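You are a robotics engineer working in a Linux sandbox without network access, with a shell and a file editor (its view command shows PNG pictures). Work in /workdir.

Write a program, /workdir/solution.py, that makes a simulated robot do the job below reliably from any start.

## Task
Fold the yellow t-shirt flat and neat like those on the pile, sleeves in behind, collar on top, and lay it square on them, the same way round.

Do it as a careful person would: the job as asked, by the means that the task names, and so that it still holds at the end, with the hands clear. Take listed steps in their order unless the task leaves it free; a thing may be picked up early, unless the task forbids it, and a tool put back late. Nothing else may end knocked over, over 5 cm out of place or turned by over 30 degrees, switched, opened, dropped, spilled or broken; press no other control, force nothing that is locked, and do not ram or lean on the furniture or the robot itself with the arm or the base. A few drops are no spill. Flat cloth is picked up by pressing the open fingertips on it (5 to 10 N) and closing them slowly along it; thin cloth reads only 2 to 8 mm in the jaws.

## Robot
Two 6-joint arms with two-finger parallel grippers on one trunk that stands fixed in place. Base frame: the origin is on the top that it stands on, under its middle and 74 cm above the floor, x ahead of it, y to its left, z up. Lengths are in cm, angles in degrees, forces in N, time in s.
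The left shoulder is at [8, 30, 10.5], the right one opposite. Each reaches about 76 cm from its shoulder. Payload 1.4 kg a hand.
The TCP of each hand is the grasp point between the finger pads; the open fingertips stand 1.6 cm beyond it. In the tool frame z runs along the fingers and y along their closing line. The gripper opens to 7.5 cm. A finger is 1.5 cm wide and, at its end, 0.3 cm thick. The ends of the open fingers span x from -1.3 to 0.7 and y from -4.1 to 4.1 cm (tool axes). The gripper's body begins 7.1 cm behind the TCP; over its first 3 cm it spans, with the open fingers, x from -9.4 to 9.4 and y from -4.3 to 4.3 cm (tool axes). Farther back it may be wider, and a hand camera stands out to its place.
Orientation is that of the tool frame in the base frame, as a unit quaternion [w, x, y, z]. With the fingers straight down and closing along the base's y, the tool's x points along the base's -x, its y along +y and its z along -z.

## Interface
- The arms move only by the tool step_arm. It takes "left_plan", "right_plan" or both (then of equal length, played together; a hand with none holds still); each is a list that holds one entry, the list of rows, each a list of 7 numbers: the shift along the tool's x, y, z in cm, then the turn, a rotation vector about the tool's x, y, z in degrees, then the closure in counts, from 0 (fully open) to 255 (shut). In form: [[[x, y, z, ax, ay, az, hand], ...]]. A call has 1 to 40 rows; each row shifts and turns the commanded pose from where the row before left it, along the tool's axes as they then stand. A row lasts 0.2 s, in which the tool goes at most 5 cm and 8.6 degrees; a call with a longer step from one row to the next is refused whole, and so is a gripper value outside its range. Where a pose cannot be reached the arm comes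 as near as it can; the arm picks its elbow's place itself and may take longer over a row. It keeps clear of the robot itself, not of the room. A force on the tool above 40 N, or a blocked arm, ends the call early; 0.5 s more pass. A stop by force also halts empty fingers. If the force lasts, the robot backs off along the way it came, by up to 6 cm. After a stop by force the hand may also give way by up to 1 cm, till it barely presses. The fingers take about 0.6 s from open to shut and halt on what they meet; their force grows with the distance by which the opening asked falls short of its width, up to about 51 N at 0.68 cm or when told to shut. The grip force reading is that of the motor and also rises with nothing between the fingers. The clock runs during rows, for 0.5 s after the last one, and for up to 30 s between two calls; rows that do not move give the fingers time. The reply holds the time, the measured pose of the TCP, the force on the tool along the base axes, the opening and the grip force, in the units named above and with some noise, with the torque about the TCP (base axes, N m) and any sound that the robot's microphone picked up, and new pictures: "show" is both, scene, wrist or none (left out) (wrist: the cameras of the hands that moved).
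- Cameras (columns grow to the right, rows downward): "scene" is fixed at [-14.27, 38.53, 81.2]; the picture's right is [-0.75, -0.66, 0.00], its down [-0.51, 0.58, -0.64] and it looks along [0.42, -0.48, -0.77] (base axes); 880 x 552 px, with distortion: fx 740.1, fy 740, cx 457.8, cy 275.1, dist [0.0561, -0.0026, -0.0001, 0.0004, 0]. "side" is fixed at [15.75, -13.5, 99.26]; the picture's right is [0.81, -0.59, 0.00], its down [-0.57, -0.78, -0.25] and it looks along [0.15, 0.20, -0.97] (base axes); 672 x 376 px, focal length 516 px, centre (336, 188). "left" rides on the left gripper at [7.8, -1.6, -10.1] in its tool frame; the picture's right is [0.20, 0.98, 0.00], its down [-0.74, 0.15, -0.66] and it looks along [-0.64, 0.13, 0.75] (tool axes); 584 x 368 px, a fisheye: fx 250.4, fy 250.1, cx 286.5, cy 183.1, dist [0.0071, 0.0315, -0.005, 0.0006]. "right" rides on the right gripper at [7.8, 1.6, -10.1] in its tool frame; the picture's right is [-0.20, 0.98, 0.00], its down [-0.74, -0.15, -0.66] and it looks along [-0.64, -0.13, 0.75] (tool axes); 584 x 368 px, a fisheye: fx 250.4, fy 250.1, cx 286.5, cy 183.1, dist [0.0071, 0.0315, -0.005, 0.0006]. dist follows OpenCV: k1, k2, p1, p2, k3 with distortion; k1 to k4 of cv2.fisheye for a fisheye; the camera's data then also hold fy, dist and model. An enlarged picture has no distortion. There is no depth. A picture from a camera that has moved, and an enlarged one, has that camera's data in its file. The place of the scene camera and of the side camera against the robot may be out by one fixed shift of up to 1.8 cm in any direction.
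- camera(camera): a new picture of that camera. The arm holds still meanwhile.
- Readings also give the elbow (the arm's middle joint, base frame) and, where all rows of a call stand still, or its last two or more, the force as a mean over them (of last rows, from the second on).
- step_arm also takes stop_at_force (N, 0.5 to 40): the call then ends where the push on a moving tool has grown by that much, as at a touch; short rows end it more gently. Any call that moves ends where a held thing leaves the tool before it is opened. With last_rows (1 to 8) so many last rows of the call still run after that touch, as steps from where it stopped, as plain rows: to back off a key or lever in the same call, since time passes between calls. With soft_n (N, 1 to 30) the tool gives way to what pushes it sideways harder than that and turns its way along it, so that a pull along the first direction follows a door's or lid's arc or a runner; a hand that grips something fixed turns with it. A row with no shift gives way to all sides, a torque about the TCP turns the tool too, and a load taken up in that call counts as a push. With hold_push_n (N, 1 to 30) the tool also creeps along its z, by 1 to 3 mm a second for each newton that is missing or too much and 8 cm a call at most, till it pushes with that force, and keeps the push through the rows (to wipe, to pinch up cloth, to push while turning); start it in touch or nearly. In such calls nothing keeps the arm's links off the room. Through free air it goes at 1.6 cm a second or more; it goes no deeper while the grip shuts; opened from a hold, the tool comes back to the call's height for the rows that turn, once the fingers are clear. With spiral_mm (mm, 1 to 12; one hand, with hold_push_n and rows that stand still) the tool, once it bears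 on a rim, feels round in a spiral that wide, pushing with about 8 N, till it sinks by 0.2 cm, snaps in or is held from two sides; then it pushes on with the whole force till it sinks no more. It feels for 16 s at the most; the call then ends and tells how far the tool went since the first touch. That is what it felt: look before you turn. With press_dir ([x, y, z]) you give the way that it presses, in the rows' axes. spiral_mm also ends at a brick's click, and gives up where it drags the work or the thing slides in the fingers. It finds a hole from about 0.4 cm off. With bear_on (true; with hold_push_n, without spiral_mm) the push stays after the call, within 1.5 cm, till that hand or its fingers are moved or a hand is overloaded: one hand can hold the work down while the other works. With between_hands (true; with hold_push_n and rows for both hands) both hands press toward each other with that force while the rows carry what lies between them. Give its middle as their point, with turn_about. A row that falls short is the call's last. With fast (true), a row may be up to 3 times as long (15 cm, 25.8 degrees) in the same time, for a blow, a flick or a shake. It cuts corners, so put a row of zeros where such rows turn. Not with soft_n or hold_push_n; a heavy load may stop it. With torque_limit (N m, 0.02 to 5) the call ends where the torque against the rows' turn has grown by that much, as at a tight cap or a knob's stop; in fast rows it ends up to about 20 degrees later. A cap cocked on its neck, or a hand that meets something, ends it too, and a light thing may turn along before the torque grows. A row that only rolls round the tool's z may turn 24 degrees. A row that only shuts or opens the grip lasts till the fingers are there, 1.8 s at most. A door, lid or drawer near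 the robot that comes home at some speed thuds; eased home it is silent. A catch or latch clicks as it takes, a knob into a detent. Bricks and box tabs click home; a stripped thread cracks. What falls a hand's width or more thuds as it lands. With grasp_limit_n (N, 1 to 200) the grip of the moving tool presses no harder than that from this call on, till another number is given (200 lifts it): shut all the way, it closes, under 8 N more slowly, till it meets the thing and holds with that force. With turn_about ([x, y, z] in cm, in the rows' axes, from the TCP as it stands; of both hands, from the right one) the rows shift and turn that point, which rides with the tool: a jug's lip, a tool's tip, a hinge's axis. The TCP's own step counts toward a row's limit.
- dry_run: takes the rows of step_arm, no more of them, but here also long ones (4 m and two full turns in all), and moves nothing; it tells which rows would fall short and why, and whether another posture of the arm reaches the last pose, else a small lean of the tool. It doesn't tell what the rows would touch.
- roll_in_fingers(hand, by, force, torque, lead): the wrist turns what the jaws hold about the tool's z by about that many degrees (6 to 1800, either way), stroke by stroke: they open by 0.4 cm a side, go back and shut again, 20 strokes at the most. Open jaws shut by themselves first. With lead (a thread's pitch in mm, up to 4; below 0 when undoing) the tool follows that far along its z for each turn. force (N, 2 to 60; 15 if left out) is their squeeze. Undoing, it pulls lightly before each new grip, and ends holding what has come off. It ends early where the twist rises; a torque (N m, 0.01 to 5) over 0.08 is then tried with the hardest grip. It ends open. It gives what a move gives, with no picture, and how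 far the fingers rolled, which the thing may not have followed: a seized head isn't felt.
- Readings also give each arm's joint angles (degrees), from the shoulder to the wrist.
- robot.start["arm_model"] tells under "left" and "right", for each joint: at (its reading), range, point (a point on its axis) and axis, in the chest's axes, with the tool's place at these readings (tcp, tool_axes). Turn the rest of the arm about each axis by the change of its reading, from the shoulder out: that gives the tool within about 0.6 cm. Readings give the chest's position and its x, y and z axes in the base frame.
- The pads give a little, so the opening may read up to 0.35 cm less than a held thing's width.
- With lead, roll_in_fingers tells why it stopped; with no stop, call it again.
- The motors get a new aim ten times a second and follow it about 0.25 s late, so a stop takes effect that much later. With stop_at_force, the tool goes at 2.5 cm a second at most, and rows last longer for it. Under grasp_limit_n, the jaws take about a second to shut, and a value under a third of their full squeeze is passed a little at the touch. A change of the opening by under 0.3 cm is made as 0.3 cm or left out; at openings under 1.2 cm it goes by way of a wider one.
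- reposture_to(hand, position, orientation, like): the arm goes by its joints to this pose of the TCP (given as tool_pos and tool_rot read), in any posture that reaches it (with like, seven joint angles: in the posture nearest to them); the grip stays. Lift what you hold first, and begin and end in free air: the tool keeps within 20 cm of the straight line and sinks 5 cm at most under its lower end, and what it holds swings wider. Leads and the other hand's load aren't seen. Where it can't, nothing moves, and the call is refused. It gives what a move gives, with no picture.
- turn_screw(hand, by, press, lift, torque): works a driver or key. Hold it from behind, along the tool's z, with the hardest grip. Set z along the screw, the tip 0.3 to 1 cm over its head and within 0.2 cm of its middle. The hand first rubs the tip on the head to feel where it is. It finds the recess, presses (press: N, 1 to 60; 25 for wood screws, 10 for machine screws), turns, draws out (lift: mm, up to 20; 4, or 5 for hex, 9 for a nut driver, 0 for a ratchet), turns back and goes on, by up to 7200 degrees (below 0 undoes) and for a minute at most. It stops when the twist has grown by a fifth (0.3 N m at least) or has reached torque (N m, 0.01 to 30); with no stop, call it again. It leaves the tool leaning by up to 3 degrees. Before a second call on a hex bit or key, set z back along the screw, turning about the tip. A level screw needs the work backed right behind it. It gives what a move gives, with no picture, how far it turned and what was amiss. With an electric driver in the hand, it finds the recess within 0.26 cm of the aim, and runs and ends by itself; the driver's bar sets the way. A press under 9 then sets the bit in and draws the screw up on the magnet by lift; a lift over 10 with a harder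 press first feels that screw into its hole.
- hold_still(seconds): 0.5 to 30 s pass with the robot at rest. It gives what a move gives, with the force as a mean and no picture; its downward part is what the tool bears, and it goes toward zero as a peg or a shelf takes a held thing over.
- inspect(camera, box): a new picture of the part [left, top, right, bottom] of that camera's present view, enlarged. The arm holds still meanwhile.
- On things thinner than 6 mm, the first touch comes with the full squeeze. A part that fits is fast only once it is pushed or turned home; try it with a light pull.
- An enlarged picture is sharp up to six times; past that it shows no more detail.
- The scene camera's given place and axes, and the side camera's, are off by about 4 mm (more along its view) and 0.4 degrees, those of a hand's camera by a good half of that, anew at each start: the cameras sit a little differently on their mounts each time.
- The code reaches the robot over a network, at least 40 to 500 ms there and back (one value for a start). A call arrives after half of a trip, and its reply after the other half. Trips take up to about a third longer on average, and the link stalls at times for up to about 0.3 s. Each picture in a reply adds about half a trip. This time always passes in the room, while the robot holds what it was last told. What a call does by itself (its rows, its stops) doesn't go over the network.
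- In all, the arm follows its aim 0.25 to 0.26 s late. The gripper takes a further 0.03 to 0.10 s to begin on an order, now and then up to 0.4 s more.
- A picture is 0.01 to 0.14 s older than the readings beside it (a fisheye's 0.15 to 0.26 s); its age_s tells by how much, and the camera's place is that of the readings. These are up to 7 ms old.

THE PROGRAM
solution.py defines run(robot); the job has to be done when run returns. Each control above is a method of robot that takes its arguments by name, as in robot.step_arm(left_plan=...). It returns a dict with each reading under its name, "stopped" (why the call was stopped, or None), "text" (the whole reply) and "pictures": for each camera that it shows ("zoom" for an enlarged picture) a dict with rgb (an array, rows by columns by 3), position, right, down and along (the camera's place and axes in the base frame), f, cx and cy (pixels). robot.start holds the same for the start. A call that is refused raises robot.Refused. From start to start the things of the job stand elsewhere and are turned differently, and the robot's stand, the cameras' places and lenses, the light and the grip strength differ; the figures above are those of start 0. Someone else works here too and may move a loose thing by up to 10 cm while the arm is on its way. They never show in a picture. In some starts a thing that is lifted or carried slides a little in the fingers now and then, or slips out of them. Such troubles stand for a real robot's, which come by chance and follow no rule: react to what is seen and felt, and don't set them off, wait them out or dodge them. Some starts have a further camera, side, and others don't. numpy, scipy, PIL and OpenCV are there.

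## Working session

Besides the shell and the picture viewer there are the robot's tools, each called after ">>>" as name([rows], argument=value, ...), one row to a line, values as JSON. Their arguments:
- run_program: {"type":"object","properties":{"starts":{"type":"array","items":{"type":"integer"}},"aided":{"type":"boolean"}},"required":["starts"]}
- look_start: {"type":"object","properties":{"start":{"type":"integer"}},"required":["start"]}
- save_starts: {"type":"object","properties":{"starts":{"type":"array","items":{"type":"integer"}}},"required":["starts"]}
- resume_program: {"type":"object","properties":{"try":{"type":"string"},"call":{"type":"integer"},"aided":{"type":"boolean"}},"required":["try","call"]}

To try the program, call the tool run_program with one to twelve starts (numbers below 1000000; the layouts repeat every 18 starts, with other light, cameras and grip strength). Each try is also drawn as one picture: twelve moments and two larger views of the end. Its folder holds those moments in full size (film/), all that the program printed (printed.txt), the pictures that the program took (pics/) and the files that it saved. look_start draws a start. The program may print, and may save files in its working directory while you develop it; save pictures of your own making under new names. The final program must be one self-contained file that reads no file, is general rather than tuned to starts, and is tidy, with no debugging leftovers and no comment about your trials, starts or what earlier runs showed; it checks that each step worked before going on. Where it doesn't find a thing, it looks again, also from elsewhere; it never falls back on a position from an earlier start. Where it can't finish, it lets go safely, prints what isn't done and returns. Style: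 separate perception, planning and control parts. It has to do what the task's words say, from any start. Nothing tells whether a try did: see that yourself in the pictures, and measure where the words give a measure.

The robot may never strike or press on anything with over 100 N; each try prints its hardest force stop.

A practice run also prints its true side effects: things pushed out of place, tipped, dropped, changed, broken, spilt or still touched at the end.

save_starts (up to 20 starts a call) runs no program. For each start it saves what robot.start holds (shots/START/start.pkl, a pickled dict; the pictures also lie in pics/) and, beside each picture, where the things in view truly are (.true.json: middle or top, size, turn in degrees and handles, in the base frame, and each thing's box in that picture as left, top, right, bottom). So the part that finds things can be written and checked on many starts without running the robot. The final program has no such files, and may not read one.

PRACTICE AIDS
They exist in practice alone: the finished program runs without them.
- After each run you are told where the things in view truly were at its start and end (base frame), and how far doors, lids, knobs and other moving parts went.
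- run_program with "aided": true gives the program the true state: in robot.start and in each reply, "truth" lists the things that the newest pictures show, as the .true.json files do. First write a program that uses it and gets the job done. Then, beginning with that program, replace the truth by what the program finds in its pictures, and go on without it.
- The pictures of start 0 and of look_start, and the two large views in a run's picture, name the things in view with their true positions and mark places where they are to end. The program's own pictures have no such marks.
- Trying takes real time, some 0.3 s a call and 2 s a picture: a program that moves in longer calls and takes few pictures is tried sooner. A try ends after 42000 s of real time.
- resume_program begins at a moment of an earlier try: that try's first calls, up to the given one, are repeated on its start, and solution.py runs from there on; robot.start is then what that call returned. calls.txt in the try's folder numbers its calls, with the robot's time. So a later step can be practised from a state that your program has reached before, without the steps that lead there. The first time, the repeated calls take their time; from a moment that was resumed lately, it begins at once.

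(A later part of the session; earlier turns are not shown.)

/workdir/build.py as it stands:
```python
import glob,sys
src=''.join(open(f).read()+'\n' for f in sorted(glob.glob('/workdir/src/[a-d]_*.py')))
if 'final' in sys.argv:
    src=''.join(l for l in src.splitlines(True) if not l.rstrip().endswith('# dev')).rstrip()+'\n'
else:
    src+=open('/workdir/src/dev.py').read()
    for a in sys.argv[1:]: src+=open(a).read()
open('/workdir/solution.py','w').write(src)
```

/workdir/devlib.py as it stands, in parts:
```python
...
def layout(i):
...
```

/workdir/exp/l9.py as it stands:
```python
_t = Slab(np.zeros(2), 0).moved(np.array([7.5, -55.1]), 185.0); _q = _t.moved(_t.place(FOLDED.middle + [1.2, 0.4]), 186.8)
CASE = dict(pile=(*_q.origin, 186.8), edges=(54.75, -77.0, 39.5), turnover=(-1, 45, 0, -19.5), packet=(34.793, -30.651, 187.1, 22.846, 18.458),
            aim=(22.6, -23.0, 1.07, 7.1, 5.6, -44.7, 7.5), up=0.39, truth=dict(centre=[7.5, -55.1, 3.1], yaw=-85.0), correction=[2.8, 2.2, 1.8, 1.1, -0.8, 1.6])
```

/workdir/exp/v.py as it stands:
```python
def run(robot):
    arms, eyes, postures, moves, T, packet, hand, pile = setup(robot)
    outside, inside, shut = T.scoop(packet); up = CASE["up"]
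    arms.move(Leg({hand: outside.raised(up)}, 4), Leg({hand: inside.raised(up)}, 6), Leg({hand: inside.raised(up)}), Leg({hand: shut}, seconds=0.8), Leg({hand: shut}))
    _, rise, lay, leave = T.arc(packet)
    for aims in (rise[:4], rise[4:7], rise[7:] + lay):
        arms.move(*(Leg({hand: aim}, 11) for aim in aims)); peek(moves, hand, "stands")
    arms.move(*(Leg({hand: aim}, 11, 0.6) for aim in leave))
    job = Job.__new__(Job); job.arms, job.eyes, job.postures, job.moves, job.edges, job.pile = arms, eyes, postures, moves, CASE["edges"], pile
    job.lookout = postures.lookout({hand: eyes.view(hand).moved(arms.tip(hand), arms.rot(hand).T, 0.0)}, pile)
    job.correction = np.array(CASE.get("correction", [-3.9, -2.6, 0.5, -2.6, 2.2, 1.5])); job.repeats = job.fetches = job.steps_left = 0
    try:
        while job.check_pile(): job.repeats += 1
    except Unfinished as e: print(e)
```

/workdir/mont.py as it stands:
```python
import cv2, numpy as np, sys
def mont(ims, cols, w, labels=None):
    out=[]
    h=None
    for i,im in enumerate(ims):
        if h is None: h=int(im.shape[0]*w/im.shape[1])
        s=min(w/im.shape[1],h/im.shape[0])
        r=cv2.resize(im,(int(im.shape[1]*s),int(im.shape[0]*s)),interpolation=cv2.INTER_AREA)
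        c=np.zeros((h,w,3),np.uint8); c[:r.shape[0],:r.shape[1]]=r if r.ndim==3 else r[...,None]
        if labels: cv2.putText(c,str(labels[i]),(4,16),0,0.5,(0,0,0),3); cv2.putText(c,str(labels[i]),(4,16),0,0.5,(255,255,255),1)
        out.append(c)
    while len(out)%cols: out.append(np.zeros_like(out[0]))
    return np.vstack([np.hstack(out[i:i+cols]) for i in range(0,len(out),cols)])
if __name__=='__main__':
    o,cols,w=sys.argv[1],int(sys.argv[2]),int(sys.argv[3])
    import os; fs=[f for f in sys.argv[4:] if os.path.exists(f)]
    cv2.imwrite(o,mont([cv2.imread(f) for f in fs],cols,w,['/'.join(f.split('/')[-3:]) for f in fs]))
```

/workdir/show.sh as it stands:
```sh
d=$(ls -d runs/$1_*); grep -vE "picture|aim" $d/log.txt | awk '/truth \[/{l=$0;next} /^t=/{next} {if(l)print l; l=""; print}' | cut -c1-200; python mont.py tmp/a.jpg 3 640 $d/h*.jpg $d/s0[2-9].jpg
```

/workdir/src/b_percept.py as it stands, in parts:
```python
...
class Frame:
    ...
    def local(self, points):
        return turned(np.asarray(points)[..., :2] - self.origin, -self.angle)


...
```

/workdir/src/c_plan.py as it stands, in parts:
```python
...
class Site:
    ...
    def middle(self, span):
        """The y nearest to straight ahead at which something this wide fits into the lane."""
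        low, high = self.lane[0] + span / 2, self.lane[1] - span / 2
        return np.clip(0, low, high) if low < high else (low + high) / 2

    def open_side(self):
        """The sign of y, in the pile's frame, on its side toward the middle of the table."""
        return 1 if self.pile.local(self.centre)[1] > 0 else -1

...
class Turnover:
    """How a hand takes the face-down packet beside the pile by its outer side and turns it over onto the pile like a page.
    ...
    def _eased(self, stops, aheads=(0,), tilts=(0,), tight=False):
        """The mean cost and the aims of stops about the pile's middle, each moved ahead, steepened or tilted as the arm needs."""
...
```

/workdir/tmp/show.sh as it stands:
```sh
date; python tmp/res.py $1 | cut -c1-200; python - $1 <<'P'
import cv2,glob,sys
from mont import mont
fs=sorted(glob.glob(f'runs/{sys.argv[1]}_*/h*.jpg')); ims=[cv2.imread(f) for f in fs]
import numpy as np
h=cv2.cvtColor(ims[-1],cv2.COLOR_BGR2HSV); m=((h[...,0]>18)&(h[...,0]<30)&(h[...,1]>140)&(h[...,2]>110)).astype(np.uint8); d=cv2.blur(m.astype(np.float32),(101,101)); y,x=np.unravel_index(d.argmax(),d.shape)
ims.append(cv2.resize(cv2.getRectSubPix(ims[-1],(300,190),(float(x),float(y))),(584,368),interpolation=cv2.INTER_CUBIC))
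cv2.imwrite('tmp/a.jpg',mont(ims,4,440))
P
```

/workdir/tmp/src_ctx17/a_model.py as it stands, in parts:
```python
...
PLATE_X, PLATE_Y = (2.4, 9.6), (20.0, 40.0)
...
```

View /workdir/tmp/a.jpg

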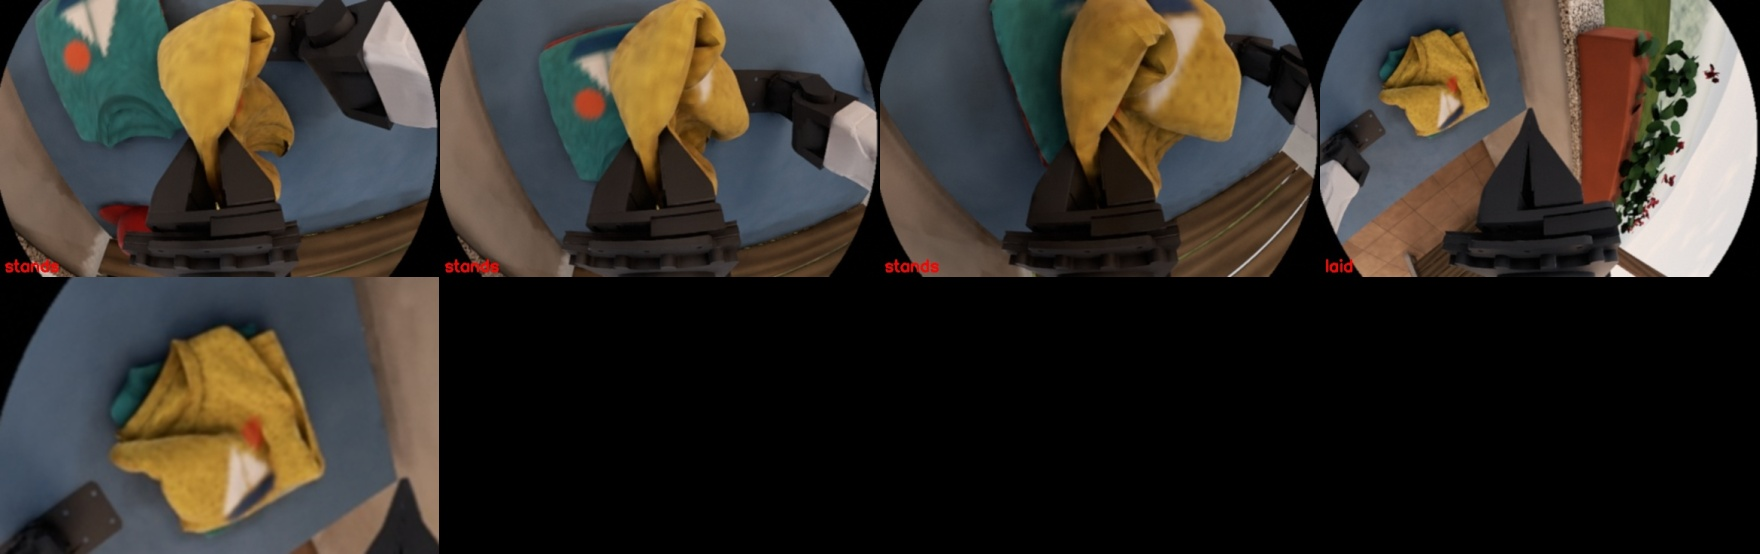

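```bash
cd /workdir && sed -n '/def arc/,/def cost/p' tmp/src_ctx16/c_plan.py; for r in 041 043 046 047; do for d in runs/${r}_*; do s=${d##*start}; if [ $((s%18)) = 9 ]; then echo $d; fi; done; done > tmp/l9.txt; for r in 043 046 047; do python tmp/res.py $r | awk -v pat="$(paste -sd'|' tmp/l9.txt)" '/^##/{on=($2 ~ "^("pat")$")} on' | cut -c1-170; done
```

```text
    def arc(self, packet, trim=(0.0, 0.0), up=0.0):
        """The cost and the aims with which the hand stands the packet up beside the pile, lays it over, and leaves.

        The packet is to land by trim (in the pile's frame) from where it would otherwise; the fingers stay higher by up."""
        x, y = self.pile.local(self.scoop(packet)[-1].pos) * [1, self.way] - [self.pile.length / 2, 0]
        slide = self.pile.length / 2 + trim[0] - self.pile.local(packet.middle())[0]
        end = np.array([x + slide, packet.width / 2 - SCOOP_DEPTH - 0.6 + self.way * trim[1]])
        off = np.array([-np.tan(np.radians(self.skew)), 1.0])
        lay = [(end[0], -3.5, 10.4, -35), (*end - [0, 3], 7.8 + up, -50), (*end, 6.1 + up, -60)]
        leave = [(*end + 1.5 * off, 6.7 + up, -60, 3.0), (*end + 9 * off, 6.9 + up, -60, 3.0), (*end + 9 * off, 13.0, -30, 3.0)]
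        costs, aims = zip(self._stand(packet, x, y, slide), self._eased(lay + leave, tilts=(0, -10, 10)))
        return max(costs), aims[0], aims[1][:len(lay)], aims[1][len(lay):]

    def cost(self, packet):
## runs/043_start135 Not done: cap.
   slab [ 36.  -23.3] 110.5 packet 21.8x18.5 tp0.7 sk-0.6 ov0.3 f0.95 c0.2
   NOTE turnover (-1, 45, 0, (-19.5))
   shut [ -7.3 -24.7   2.2] 0.86 [-15.5 -14.7   3.5] [-15.4 -23.    1.7] [ -8.4 -15.2   1.2] [ -8.7 -24.3   1.7] [-18.5 -19.5   0.4]
   stands [ 13.7 -11.6  12.9] 0.81 [  4.1 -13.9   2.1] [  5.2 -11.6  10. ] [ 11.1 -11.4   3.8] [ 11.6 -12.2  11.8] [  2.6 -15.2   4.5]
   PILE [-0.1  2. ] 4.0
   down [11.8  3.6  6.4] 0.81 [ 4.1 -9.2  2.6] [3.5 1.4 5. ] [10.9 -6.1  5.4] [9.9 2.8 5.6] [ 0.5 -4.6  4.3]
   NOTE slide 3.0
   PILE [-0.1  3.1] 4.0
   TRUE edges [-0.1 -1.7 -2.  -1.5] centre [ 0.7 -2.3] neck [ 0.4 -4.3] hem [  3.8 -10.2] [3.6 1.6] top 10.3
   NOTE edges [-1.5 -3.5 -0.4 -1. ] creases 17.5 flaw 1.59
   TRUE edges [ 0.  -1.4 -1.2 -1.5] centre [ 0.9 -2.1] neck [ 0.5 -4. ] hem [  3.8 -10.2] [3.6 1.6] top 8.1
   NOTE edges [-1.4 -3.3 -0.7 -1.1] creases 6.375 flaw 1.34
   TRUE edges [ 0.  -1.3 -1.1 -1.5] centre [ 0.9 -2. ] neck [ 0.5 -3.8] hem [  3.8 -10.2] [3.6 1.6] top 7.8
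   NOTE edges [-1.5 -3.2 -0.9 -1.2] creases 4.4375 flaw 1.28
## runs/043_start153 Not done: cap.
   slab [ 35.4 -24.5] 102.6 packet 22.3x19.2 tp1.6 sk-0.9 ov0.3 f0.94 c-0.4
   NOTE turnover (-1, 45, 10, (-18.0))
   shut [ -6.3 -24.8   2.2] 0.94 [-15.4 -16.7   2.2] [-13.9 -25.    2.8] [ -7.8 -17.6   1.4] [ -6.7 -25.    2.4] [-17.1 -23.3   0.2]
   stands [ 13.9 -11.1  10.6] 0.91 [  2.9 -13.1   2. ] [  5.7 -10.9  10.4] [ 11.6 -12.8   3.5] [ 12.8 -11.2  10.4] [  3.5 -11.8   5.1]
   down [11.9  4.1  6.7] 0.91 [ 2.  -5.4  4.6] [4.  4.4 6.6] [10.1 -2.9  4.8] [11.1  4.   6.5] [1.2 0.7 4.3]
   NOTE slide 0.0
   TRUE edges [ 1.9  0.9 -0.2  1.9] centre [0.9 1.5] neck [0.9 1.3] hem [ 2.  -5.2] [3.9 5.9] top 8.3
   NOTE edges [-1.2  0.2  0.9  1.9] creases 12.625 flaw 1.15
   TRUE edges [-1.   1.   0.1  0.4] centre [1.  1.7] neck [0.9 1.7] hem [ 2.  -5.1] [4. 6.] top 7.7
   NOTE edges [-1.5  0.4  0.6  1.7] creases 2.1875 flaw 1.17
## runs/043_start171 
   slab [ 35.4 -22.8] 110.6 packet 22.6x18.4 tp0.1 sk-1.3 ov0.4 f0.95 c0.0
   NOTE turnover (-1, 45, 10, (-18.0))
   shut [ -5.8 -24.2   2.2] 0.9 [-13.6 -14.2   2.1] [-12.8 -23.4   2.3] [ -8.2 -15.3   1. ] [ -7.4 -24.1   2.1] [-16.8 -19.9   0.2]
   stands [ 13.5 -11.1  11.6] 0.85 [  5.1 -11.6   1.3] [  6.2 -10.6  10.5] [ 11.  -13.    3.5] [ 11.4 -11.4  10.9] [  3.  -12.2   4.2]
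   down [11.7  4.   6.7] 0.85 [ 3.8 -7.9  5.1] [4.4 3.7 5.6] [ 9.5 -4.1  4.8] [9.7 3.8 6.1] [ 0.4 -1.9  4.3]
   NOTE slide 0.0
   TRUE edges [ 1.5  0.2 -0.4 -1.6] centre [1. 0.] neck [ 0.4 -1.4] hem [ 3.8 -7.8] [4.6 4.5] top 8.7
   NOTE edges [-1.8 -1.2  0.6  0.7] creases 18.8125 flaw 1.71
   TRUE edges [ 1.5  0.2 -0.2 -1.3] centre [1.  0.1] neck [ 0.4 -1.4] hem [ 3.8 -7.8] [4.6 4.5] top 8.6
   NOTE edges [-1.8 -1.2  0.6  0.8] creases 1.875 flaw 0.97
## runs/046_start189 Not done: cap.
   slab [ 35.5 -23.1] 108.4 packet 22.5x19.2 tp0.0 sk-0.4 ov0.4 f0.96 c0.2
   NOTE turnover (-1, 45, 10, (-18.0))
   shut [ -5.9 -24.7   2.2] 0.83 [-14.8 -16.7   2. ] [-13.9 -24.    1.3] [ -8.7 -15.7   1. ] [ -8.3 -24.2   1.4] [-17.2 -21.4   0.2]
   stands [ -6.  -14.   10.4] 0.79 [-14.6 -15.7   2.4] [-13.9 -14.1   8.9] [ -8.4 -14.8   1.2] [ -8.4 -14.7   9.3] [-17.  -14.8   5. ]
   stands [  2.6 -13.1  10.5] 0.79 [ -7.3 -17.6   4.1] [ -5.6 -12.8   9.1] [ -1.3 -17.3   2.6] [ -0.1 -13.4   9.3] [ -8.5 -14.    5.1]
   stands [ 12.  -13.   10.6] 0.79 [  0.8 -13.5   2.4] [  3.9 -12.    9.3] [  6.1 -17.1   5.4] [  9.3 -13.3   9.3] [  1.2 -12.1   5. ]
   stands [ 13.7 -12.   10.3] 0.79 [ 3.7 -9.7  1.5] [  5.7 -11.2   8.5] [  7.7 -14.    4.9] [ 11.  -12.5   8.9] [  4.1 -10.4   3.9]
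   stands [13.5 -7.8 11.3] 0.79 [ 4.5 -9.3  0.9] [ 5.2 -7.9  9.4] [  8.3 -12.8   5.6] [10.6 -8.3  9.9] [ 3.5 -9.5  4.4]
   down [12.5  3.5  6.5] 0.79 [ 4.9 -9.6  4.2] [4.  2.  5.4] [ 8.2 -3.8  7.2] [9.5 2.7 5.3] [ 2.8 -3.5  4.3]
   NOTE slide 0.024084467802083176
   TRUE edges [ 0.6 -1.4 -1.3  0.5] centre [ 0.2 -0.6] neck [ 2.8 -2.7] hem [ 5.  -9.6] [4.1 3. ] top 10.5
   NOTE edges [-0.8 -2.2  1.3  0.5] creases 35.625 flaw 3.24
   TRUE edges [ 0.8 -1.1 -0.1  0.6] centre [ 0.5 -0.4] neck [ 2.8 -2.5] hem [ 5.  -9.6] [4.1 3.1] top 9.0
   NOTE edges [-0.8 -1.8  0.7  0.6] creases 22.375 flaw 2.03
   TRUE edges [ 0.8 -1.1 -0.1  0.6] centre [ 0.5 -0.3] neck [ 2.8 -2.4] hem [ 5.  -9.6] [4.1 3.2] top 9.0
   NOTE edges [-0.7 -1.8  0.7  0.7] creases 20.0625 flaw 1.82
   TRUE edges [ 0.8 -1.1 -0.1  0.6] centre [ 0.5 -0.3] neck [ 2.8 -2.4] hem [ 5.  -9.6] [4.1 3.2] top 9.0
   NOTE edges [-0.6 -1.8  0.7  0.8] creases 18.9375 flaw 1.72
   TRUE edges [ 1.2 -0.5 -0.1  0.8] centre [ 0.6 -0.1] neck [ 2.7 -1.6] hem [ 4.9 -9.6] [4.  3.3] top 8.5
   NOTE edges [-0.8 -1.6  0.4  0.8] creases 15.8125 flaw 1.44
## runs/046_start207 
   slab [ 36.2 -22.7] 114.9 packet 22.4x19.0 tp1.4 sk-0.1 ov0.3 f0.95 c-0.4
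   NOTE turnover (-1, 45, 0, (-19.5))
   shut [ -7.5 -24.9   2.2] 0.96 [-16.  -16.    1.5] [-14.9 -25.3   2.4] [ -9.  -17.4   1.4] [ -8.7 -25.4   2.7] [-18.4 -22.7   0.2]
   stands [ -7.4 -14.2  10.4] 0.96 [-15.9 -14.1   1.5] [-14.8 -14.1  10.7] [ -8.7 -14.7   2.5] [ -8.6 -14.7  11. ] [-18.2 -14.2   6.3]
   stands [  1.1 -13.5  11.7] 0.96 [ -8.4 -17.2   0.5] [ -6.5 -13.1  10.9] [  0.1 -15.9   4.3] [ -0.5 -13.7  12. ] [ -9.2 -13.4   5.9]
   stands [ 10.6 -13.7  11.7] 0.96 [ -0.6 -14.8   0.4] [  3.1 -13.3  10.9] [  7.6 -15.    5.5] [  9.  -14.1  11.9] [  0.5 -13.    5.7]
   stands [ 13.4 -12.9  11.5] 0.96 [  3.7 -10.4   0.5] [  5.4 -12.7  11.6] [ 11.7 -12.3   3.6] [ 11.6 -13.4  11.8] [  2.7 -12.8   6.3]
   stands [13.1 -8.1 11.4] 0.96 [  3.7 -10.4   0.5] [ 5.2 -7.7 11.5] [ 11.5 -10.7   3.9] [11.3 -8.1 11.7] [ 2.1 -8.7  6.6]
   PILE [0.  0.3] 0.0
   down [11.9  3.5  6.6] 0.94 [ 3.3 -9.3  4.5] [3.9 4.  6.5] [10.4 -3.4  5.3] [10.1  3.5  6.8] [ 0.9 -0.9  4.3]
   NOTE slide 0.46026004934534515
   TRUE edges [ 0.7 -0.7 -1.6  0.1] centre [0.8 0.3] neck [ 1.  -0.6] hem [ 3.3 -9.5] [3.9 5.1] top 9.2
   NOTE edges [-1.8 -1.5 -0.3  0.9] creases 32.6875 flaw 2.97
   TRUE edges [ 0.5 -1.4 -1.2  0.4] centre [0.9 0.5] neck [ 1.  -0.4] hem [ 3.3 -9.5] [3.9 5.2] top 9.1
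   NOTE edges [-2.  -1.5 -0.3  1. ] creases 7.0 flaw 0.8
## runs/046_start225 Not done: cap.
   slab [35.1 21.9] -110.1 packet 21.6x20.1 tp-0.6 sk0.9 ov0.4 f0.95 c0.6
   NOTE turnover (-1, 45, 0, (-18.0))
   shut [ -6.3 -26.2   2.2] 0.66 [-14.9 -15.    1.9] [-14.2 -27.    2.1] [ -9.3 -18.3   0.5] [ -5.5 -22.7   1.4] [-16.9 -21.    0.2]
   stands [ -6.3 -14.4  10.5] 0.63 [-15.  -14.1   1.9] [-14.2 -15.3  10.8] [ -9.4 -17.8   2.2] [ -5.1 -15.    5.8] [-16.7 -18.2   3.1]
   stands [  1.7 -13.6  10.5] 0.63 [ -9.5 -18.2   2.2] [ -6.3 -13.8   8.6] [ -2.  -18.1   3.9] [  1.2 -14.8   5.9] [ -9.  -16.1   3.8]
   stands [ 10.5 -12.6  10.6] 0.63 [ -1.3 -20.7   3.3] [  2.2 -12.3   8.4] [  5.9 -17.7   6. ] [  8.8 -14.1   6.9] [ -0.6 -15.3   3.7]
   stands [ 13.4 -12.2  10.6] 0.63 [  0.6 -18.5   2.2] [  4.6 -11.8  10.5] [  7.8 -16.8   6.5] [ 11.2 -13.7   7. ] [  1.8 -14.    3.6]
   stands [12.7 -8.3 11.4] 0.63 [ -0.6 -14.3   1.9] [ 4.3 -8.  11.6] [  7.1 -13.4   7.1] [ 10.5 -10.7   7.5] [ 2.1 -9.1  2.9]
   PILE [0.2 1.7] 0.0
   down [11.5  3.6  6.7] 0.62 [ 0.5 -8.   3.7] [2.8 3.4 7. ] [ 6.9 -3.   7.7] [ 9.8 -1.5  5.4] [ 1.8 -6.1  4.1]
   NOTE slide 1.7645930179351832
   TRUE edges [-1.1 -2.9 -5.  -1.8] centre [-1.7 -2.7] neck [ 1.4 -5.7] hem [ 0.9 -8.1] [2.7 5.2] top 11.4
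   NOTE edges [-2.3 -3.9 -2.8 -0.6] creases 17.5625 flaw 1.6
```

```bash
cd /workdir && sed -n '/def _stand/,/def berth/p' tmp/src_ctx16/c_plan.py; grep -n "PLATE_X\|^POSTS\|def plate_gap" -A1 src/a_model.py | head -20; python - <<'E'
exec(open('devlib.py').read())
for i in (5,7,9,12):
    pile,site,P=layout(i); s=np.sign(pile.middle()[1]); way=-site.open_side()
    print(i,way,[ (pile.local(np.array(p)*[1,s])*[1,way]).round(1) for p in [(PLATE_X[0],40),(PLATE_X[1],40),(6,30)]])
E
```

```text
    def _stand(self, packet, x, y, slide):
        """The cost and the aims with which the hand stands the packet up and draws it so far along the pile's side.

        Its lower edge trails, so the hand goes over the mark and comes back. Past the arm's foot it has to stand upright."""
        first, way = (x, y + 3, 6.0, 22), np.sign(slide)
        footprint = replace(packet, width=7.0).moved(self.pile.place([self.pile.length / 2, self.way * -14.3]), self.pile.angle)
        if self.postures.site.has_room(footprint):
            over = np.clip(0.3 * slide, -2, 2)
            return self._eased([first, (x, -17.0, 9.2, 10), (x + slide + over, -16.5, 9.4, 10, 0, np.clip(slide, -10, 10)),
                                (x + slide + over / 2, -13.0, 11.2, -5), (x + slide + over / 2, -8.5, 11.6, -20)], range(5))
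        z, over, tilt = VARIANT
        along = [(x + share * (slide + over * way), -14.0, z, 0, 0, tilt * way) for share in (0.2, 0.4, 0.6, 0.8, 1.0)]
        return self._eased([first, (x, -15.5, 10.5, 0), *along, (x + slide + way, -13.0, z, 0), (x + slide + way, -8.5, 11.6, -20)],
                           np.arange(0, 4.5, 0.75), (0, 10 * way), tight=True)

    def berth(self, packet):
31:POSTS = np.array([[0, 0, 3, 5.8], [0, 0, 70, 2.5], [6, 30, 10, 6.0], [6, -30, 10, 6.0]])
32-POLE_LEAN = 0.16
33:PLATE_X, PLATE_Y = (2.4, 9.6), (20.0, 40.0)
34-
--
82:def plate_gap(points):
83-    """How far points of the table plane lie from the plates under the arms; negative on them."""
84:    plate = np.array([PLATE_X, PLATE_Y])
85-    beyond = abs(np.stack([points[..., 0], abs(points[..., 1])], -1) - plate.mean(1)) - np.ptp(plate, axis=1) / 2
5 1 [array([ -1.7, -18.5]), array([  5.4, -17.5]), array([  3.3, -27.9])]
7 1 [array([  5.4, -14.4]), array([ 11.9, -11.4]), array([ 12.9, -22. ])]
9 1 [array([ 15.2, -15.5]), array([  8. , -14.9]), array([ 10.8, -25.1])]
12 1 [array([ -6.4, -14.7]), array([  0.7, -15.8]), array([ -4.4, -25.1])]
```

```bash
cd /workdir && cat > exp/r.py <<'E'
def _rise(self, x, y, end):
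    first, slide, on = (x, y + 3, 6.0, 22), end - x, np.sign(end - x)
    stops = [(end + on * max(over, -0.8 * abs(slide)), *stop, 0, on * tilt) for over, *stop, tilt in PAST]
    return self._eased([first, (x, *SECOND), *stops], np.arange(0, 4.5, 0.75), (0, 10 * on), tight=True)
Turnover._rise = _rise
E
cat > exp/p.py <<'E'
SECOND = (-17.0, 9.2, 10)
PAST = [(-8.5, -15.0, 9.6, 5, 8), (-6, -12.0, 11.0, -5, 10), (-2, -11.0, 12.0, -10, 10), (1.5, -11.0, 12.0, -10, 10), (0.5, -8.5, 11.6, -20, 5), (0, -3.5, 10.4, -35, 0)]
E
python build.py exp/l7.py exp/l9.py exp/v.py exp/r.py exp/p.py
```

```text
(no output)
```

>>> resume_program(try="053_start369", call=122, aided=true)

```text
start 369: the program ran to its end; ended at 307 s after 12 calls; force stops 0; side effects: none; picture: runs/055_start369/film.png
truly, at the start (base frame, cm): yellow t-shirt middle [20.6, -13.6, 3.6], its own corners (two of the hem, then the upper outer ends) [[19.7, -14.2, 2.4], [20.0, -15.0, 0.1], [23.8, -10.1, 0.1], [19.3, -23.8, 0.1]], the middle of its top edge [26.7, -17.2, 0.5], 18% lying open; sun cap middle [43.0, -64.0, 4.7], turned -20.0 degrees; folded teal t-shirt middle [7.5, -55.1, 3.1], turned -85.0 degrees; folded red t-shirt middle [7.7, -55.7, 1.0], turned -88.0 degrees
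truly, at the end (base frame, cm): yellow t-shirt middle [7.0, -54.7, 6.0], its own corners (two of the hem, then the upper outer ends) [[14.1, -45.7, 4.3], [15.1, -57.1, 5.1], [8.9, -49.3, 6.0], [10.7, -57.6, 6.2]], the middle of its top edge [16.9, -50.8, 4.3], 25% lying open; folded teal t-shirt middle [7.5, -55.1, 3.1], turned -85.0 degrees; folded red t-shirt middle [7.7, -55.7, 1.0], turned -88.0 degrees
the shirt lies on the pile, but not neat and square
```

```bash
cd /workdir && bash tmp/show.sh 055; grep -E "slab" runs/055_*/log.txt | cut -c1-220
```

```text
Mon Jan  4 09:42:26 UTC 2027
## runs/055_start369 the shirt lies on the pile, but not neat and square
   stands [  6.6 -11.9  10.7] 0.79 [ -3.4 -16.1   1.7] [ -1.1 -11.6   8.1] [  3.2 -17.1   3. ] [  3.3 -12.3   9.4] [ -4.2 -13.7   3.6]
   stands [13.2 -8.1 11.5] 0.78 [ 3.2 -9.2  1.3] [ 5.1 -7.8  9.2] [  8.9 -12.2   3.5] [ 9.6 -8.8 10.2] [  3.  -11.5   4.4]
   stands [12.1  3.6  6.6] 0.78 [ 4.1 -8.8  4.3] [4.  2.1 5.6] [ 9.6 -5.5  6.1] [8.4 2.8 5.9] [ 1.8 -4.   4.3]
   TRUE edges [ 3.7 -1.4 -2.5 -0. ] centre [ 0.5 -0.4] neck [ 1.7 -3.5] hem [ 4.1 -8.8] [4.1 2.7] top 10.3
   NOTE edges [-1.8 -2.3 -0.3  0.2] creases 15.375 flaw 2.2
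   slab [ 19.2 -53.4] 187.5 laid [-1.6 -0.5] 1 P40 22.9x19.7 tp-2.4 sk3.9 ov1.4 f0.89 c-2.4
```

View /workdir/tmp/a.jpg

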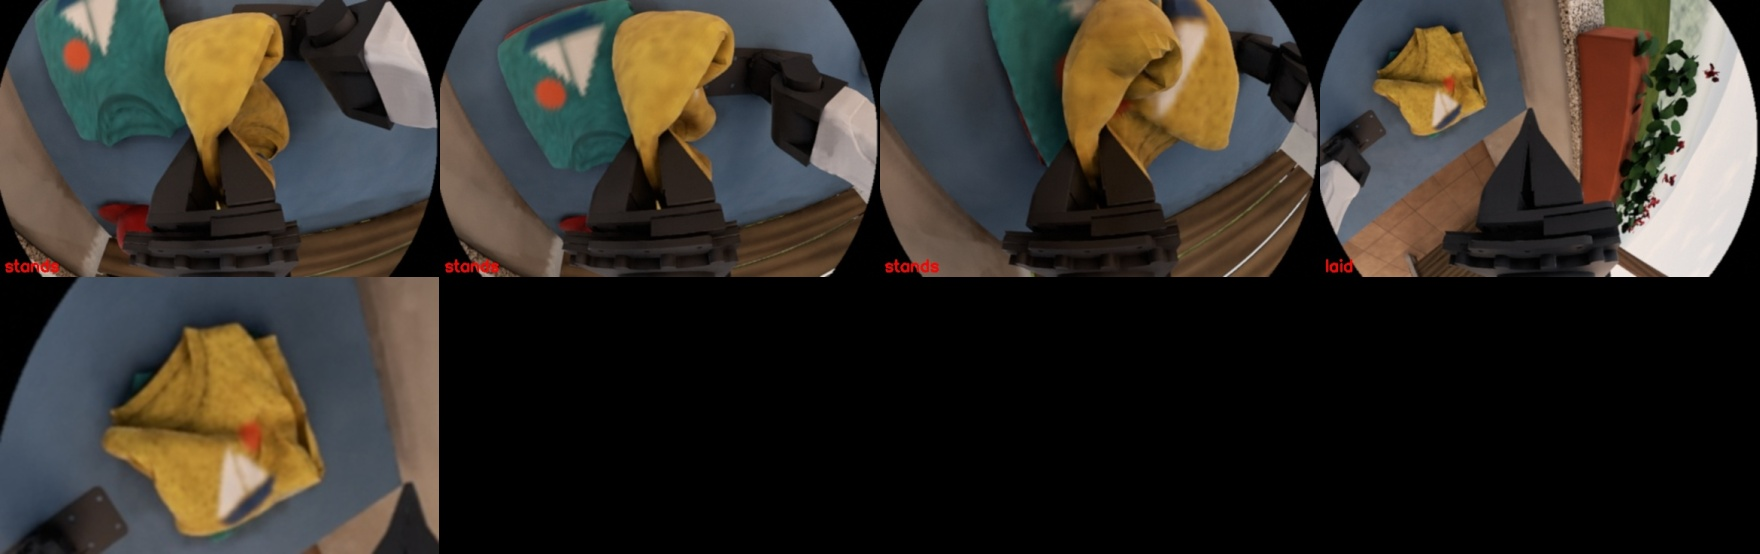

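```bash
cd /workdir && cat > exp/p.py <<'E'
SECOND = (-14.5, 10.7, 0)
PAST = [(-15, -13.5, 11.7, 0, 10), (-6, -13.0, 11.7, 0, 10), (3, -13.0, 11.7, 0, 10), (1, -12.5, 11.7, 0, 0), (1, -8.5, 11.6, -20, 0), (0, -3.5, 10.4, -35, 0)]
E
python build.py exp/l7.py exp/l9.py exp/v.py exp/r.py exp/p.py
```

```text
(no output)
```

>>> resume_program(try="053_start369", call=122, aided=true)

```text
start 369: the program ran to its end; ended at 323 s after 17 calls; force stops 0; side effects: none; picture: runs/056_start369/film.png
truly, at the start (base frame, cm): yellow t-shirt middle [20.6, -13.6, 3.6], its own corners (two of the hem, then the upper outer ends) [[19.7, -14.2, 2.4], [20.0, -15.0, 0.1], [23.8, -10.1, 0.1], [19.3, -23.8, 0.1]], the middle of its top edge [26.7, -17.2, 0.5], 18% lying open; sun cap middle [43.0, -64.0, 4.7], turned -20.0 degrees; folded teal t-shirt middle [7.5, -55.1, 3.1], turned -85.0 degrees; folded red t-shirt middle [7.7, -55.7, 1.0], turned -88.0 degrees
truly, at the end (base frame, cm): yellow t-shirt middle [6.2, -54.7, 5.2], its own corners (two of the hem, then the upper outer ends) [[15.0, -46.8, 4.2], [15.0, -57.1, 5.0], [8.5, -48.5, 5.1], [10.4, -57.3, 6.3]], the middle of its top edge [17.7, -51.8, 4.3], 29% lying open; folded teal t-shirt middle [7.8, -56.8, 3.1], turned -84.0 degrees; folded red t-shirt middle [7.7, -55.8, 1.0], turned -88.0 degrees
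```

```bash
cd /workdir && bash tmp/show.sh 056; grep -E "slab" runs/056_*/log.txt | cut -c1-220
```

```text
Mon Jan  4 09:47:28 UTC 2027
## runs/056_start369 
   stands [  6.1 -12.8  12. ] 0.78 [ -2.2 -18.9   4.3] [ -1.7 -12.4   9.5] [  3.2 -16.2   2.8] [  2.9 -13.1  10.5] [ -4.2 -15.1   4.3]
   stands [13.7 -8.5 11.7] 0.78 [  4.3 -13.5   3.6] [ 5.5 -8.5 10. ] [ 10.9 -12.2   1.9] [10.1 -9.  10.5] [  2.5 -11.    5.1]
   PILE [-0.2  1.7] 1.0
   stands [12.3  3.6  6.5] 0.76 [ 3.4 -7.6  4.2] [4.  2.3 5.5] [10.  -6.4  5.1] [8.7 2.6 5.8] [ 1.4 -3.5  4.3]
   TRUE edges [ 1.4 -2.9 -0.3 -2.7] centre [ 1.3 -2.6] neck [ 1.2 -4.5] hem [ 3.3 -9.2] [4.3 0.9] top 9.8
   NOTE edges [-2.  -2.1  0.1  0.2] creases 6.75 flaw 0.96
   TRUE edges [ 1.7 -3.1 -0.2 -2.5] centre [ 1.4 -2.3] neck [ 1.1 -3.9] hem [ 3.2 -9.2] [4.3 1.1] top 8.2
   NOTE edges [-1.9 -2.   0.3  0.1] creases 3.0625 flaw 0.81
   slab [ 19.1 -52.7] 189.7 laid [-0.8 -0.8] 3 P50 24.4x20.3 tp-2.4 sk0.4 ov0.5 f0.92 c-1.4
   slab [ 19.1 -52.7] 189.5 laid [-0.8 -0.8] 3 P55 24.6x20.2 tp-2.4 sk0.2 ov0.4 f0.92 c-1.0
```

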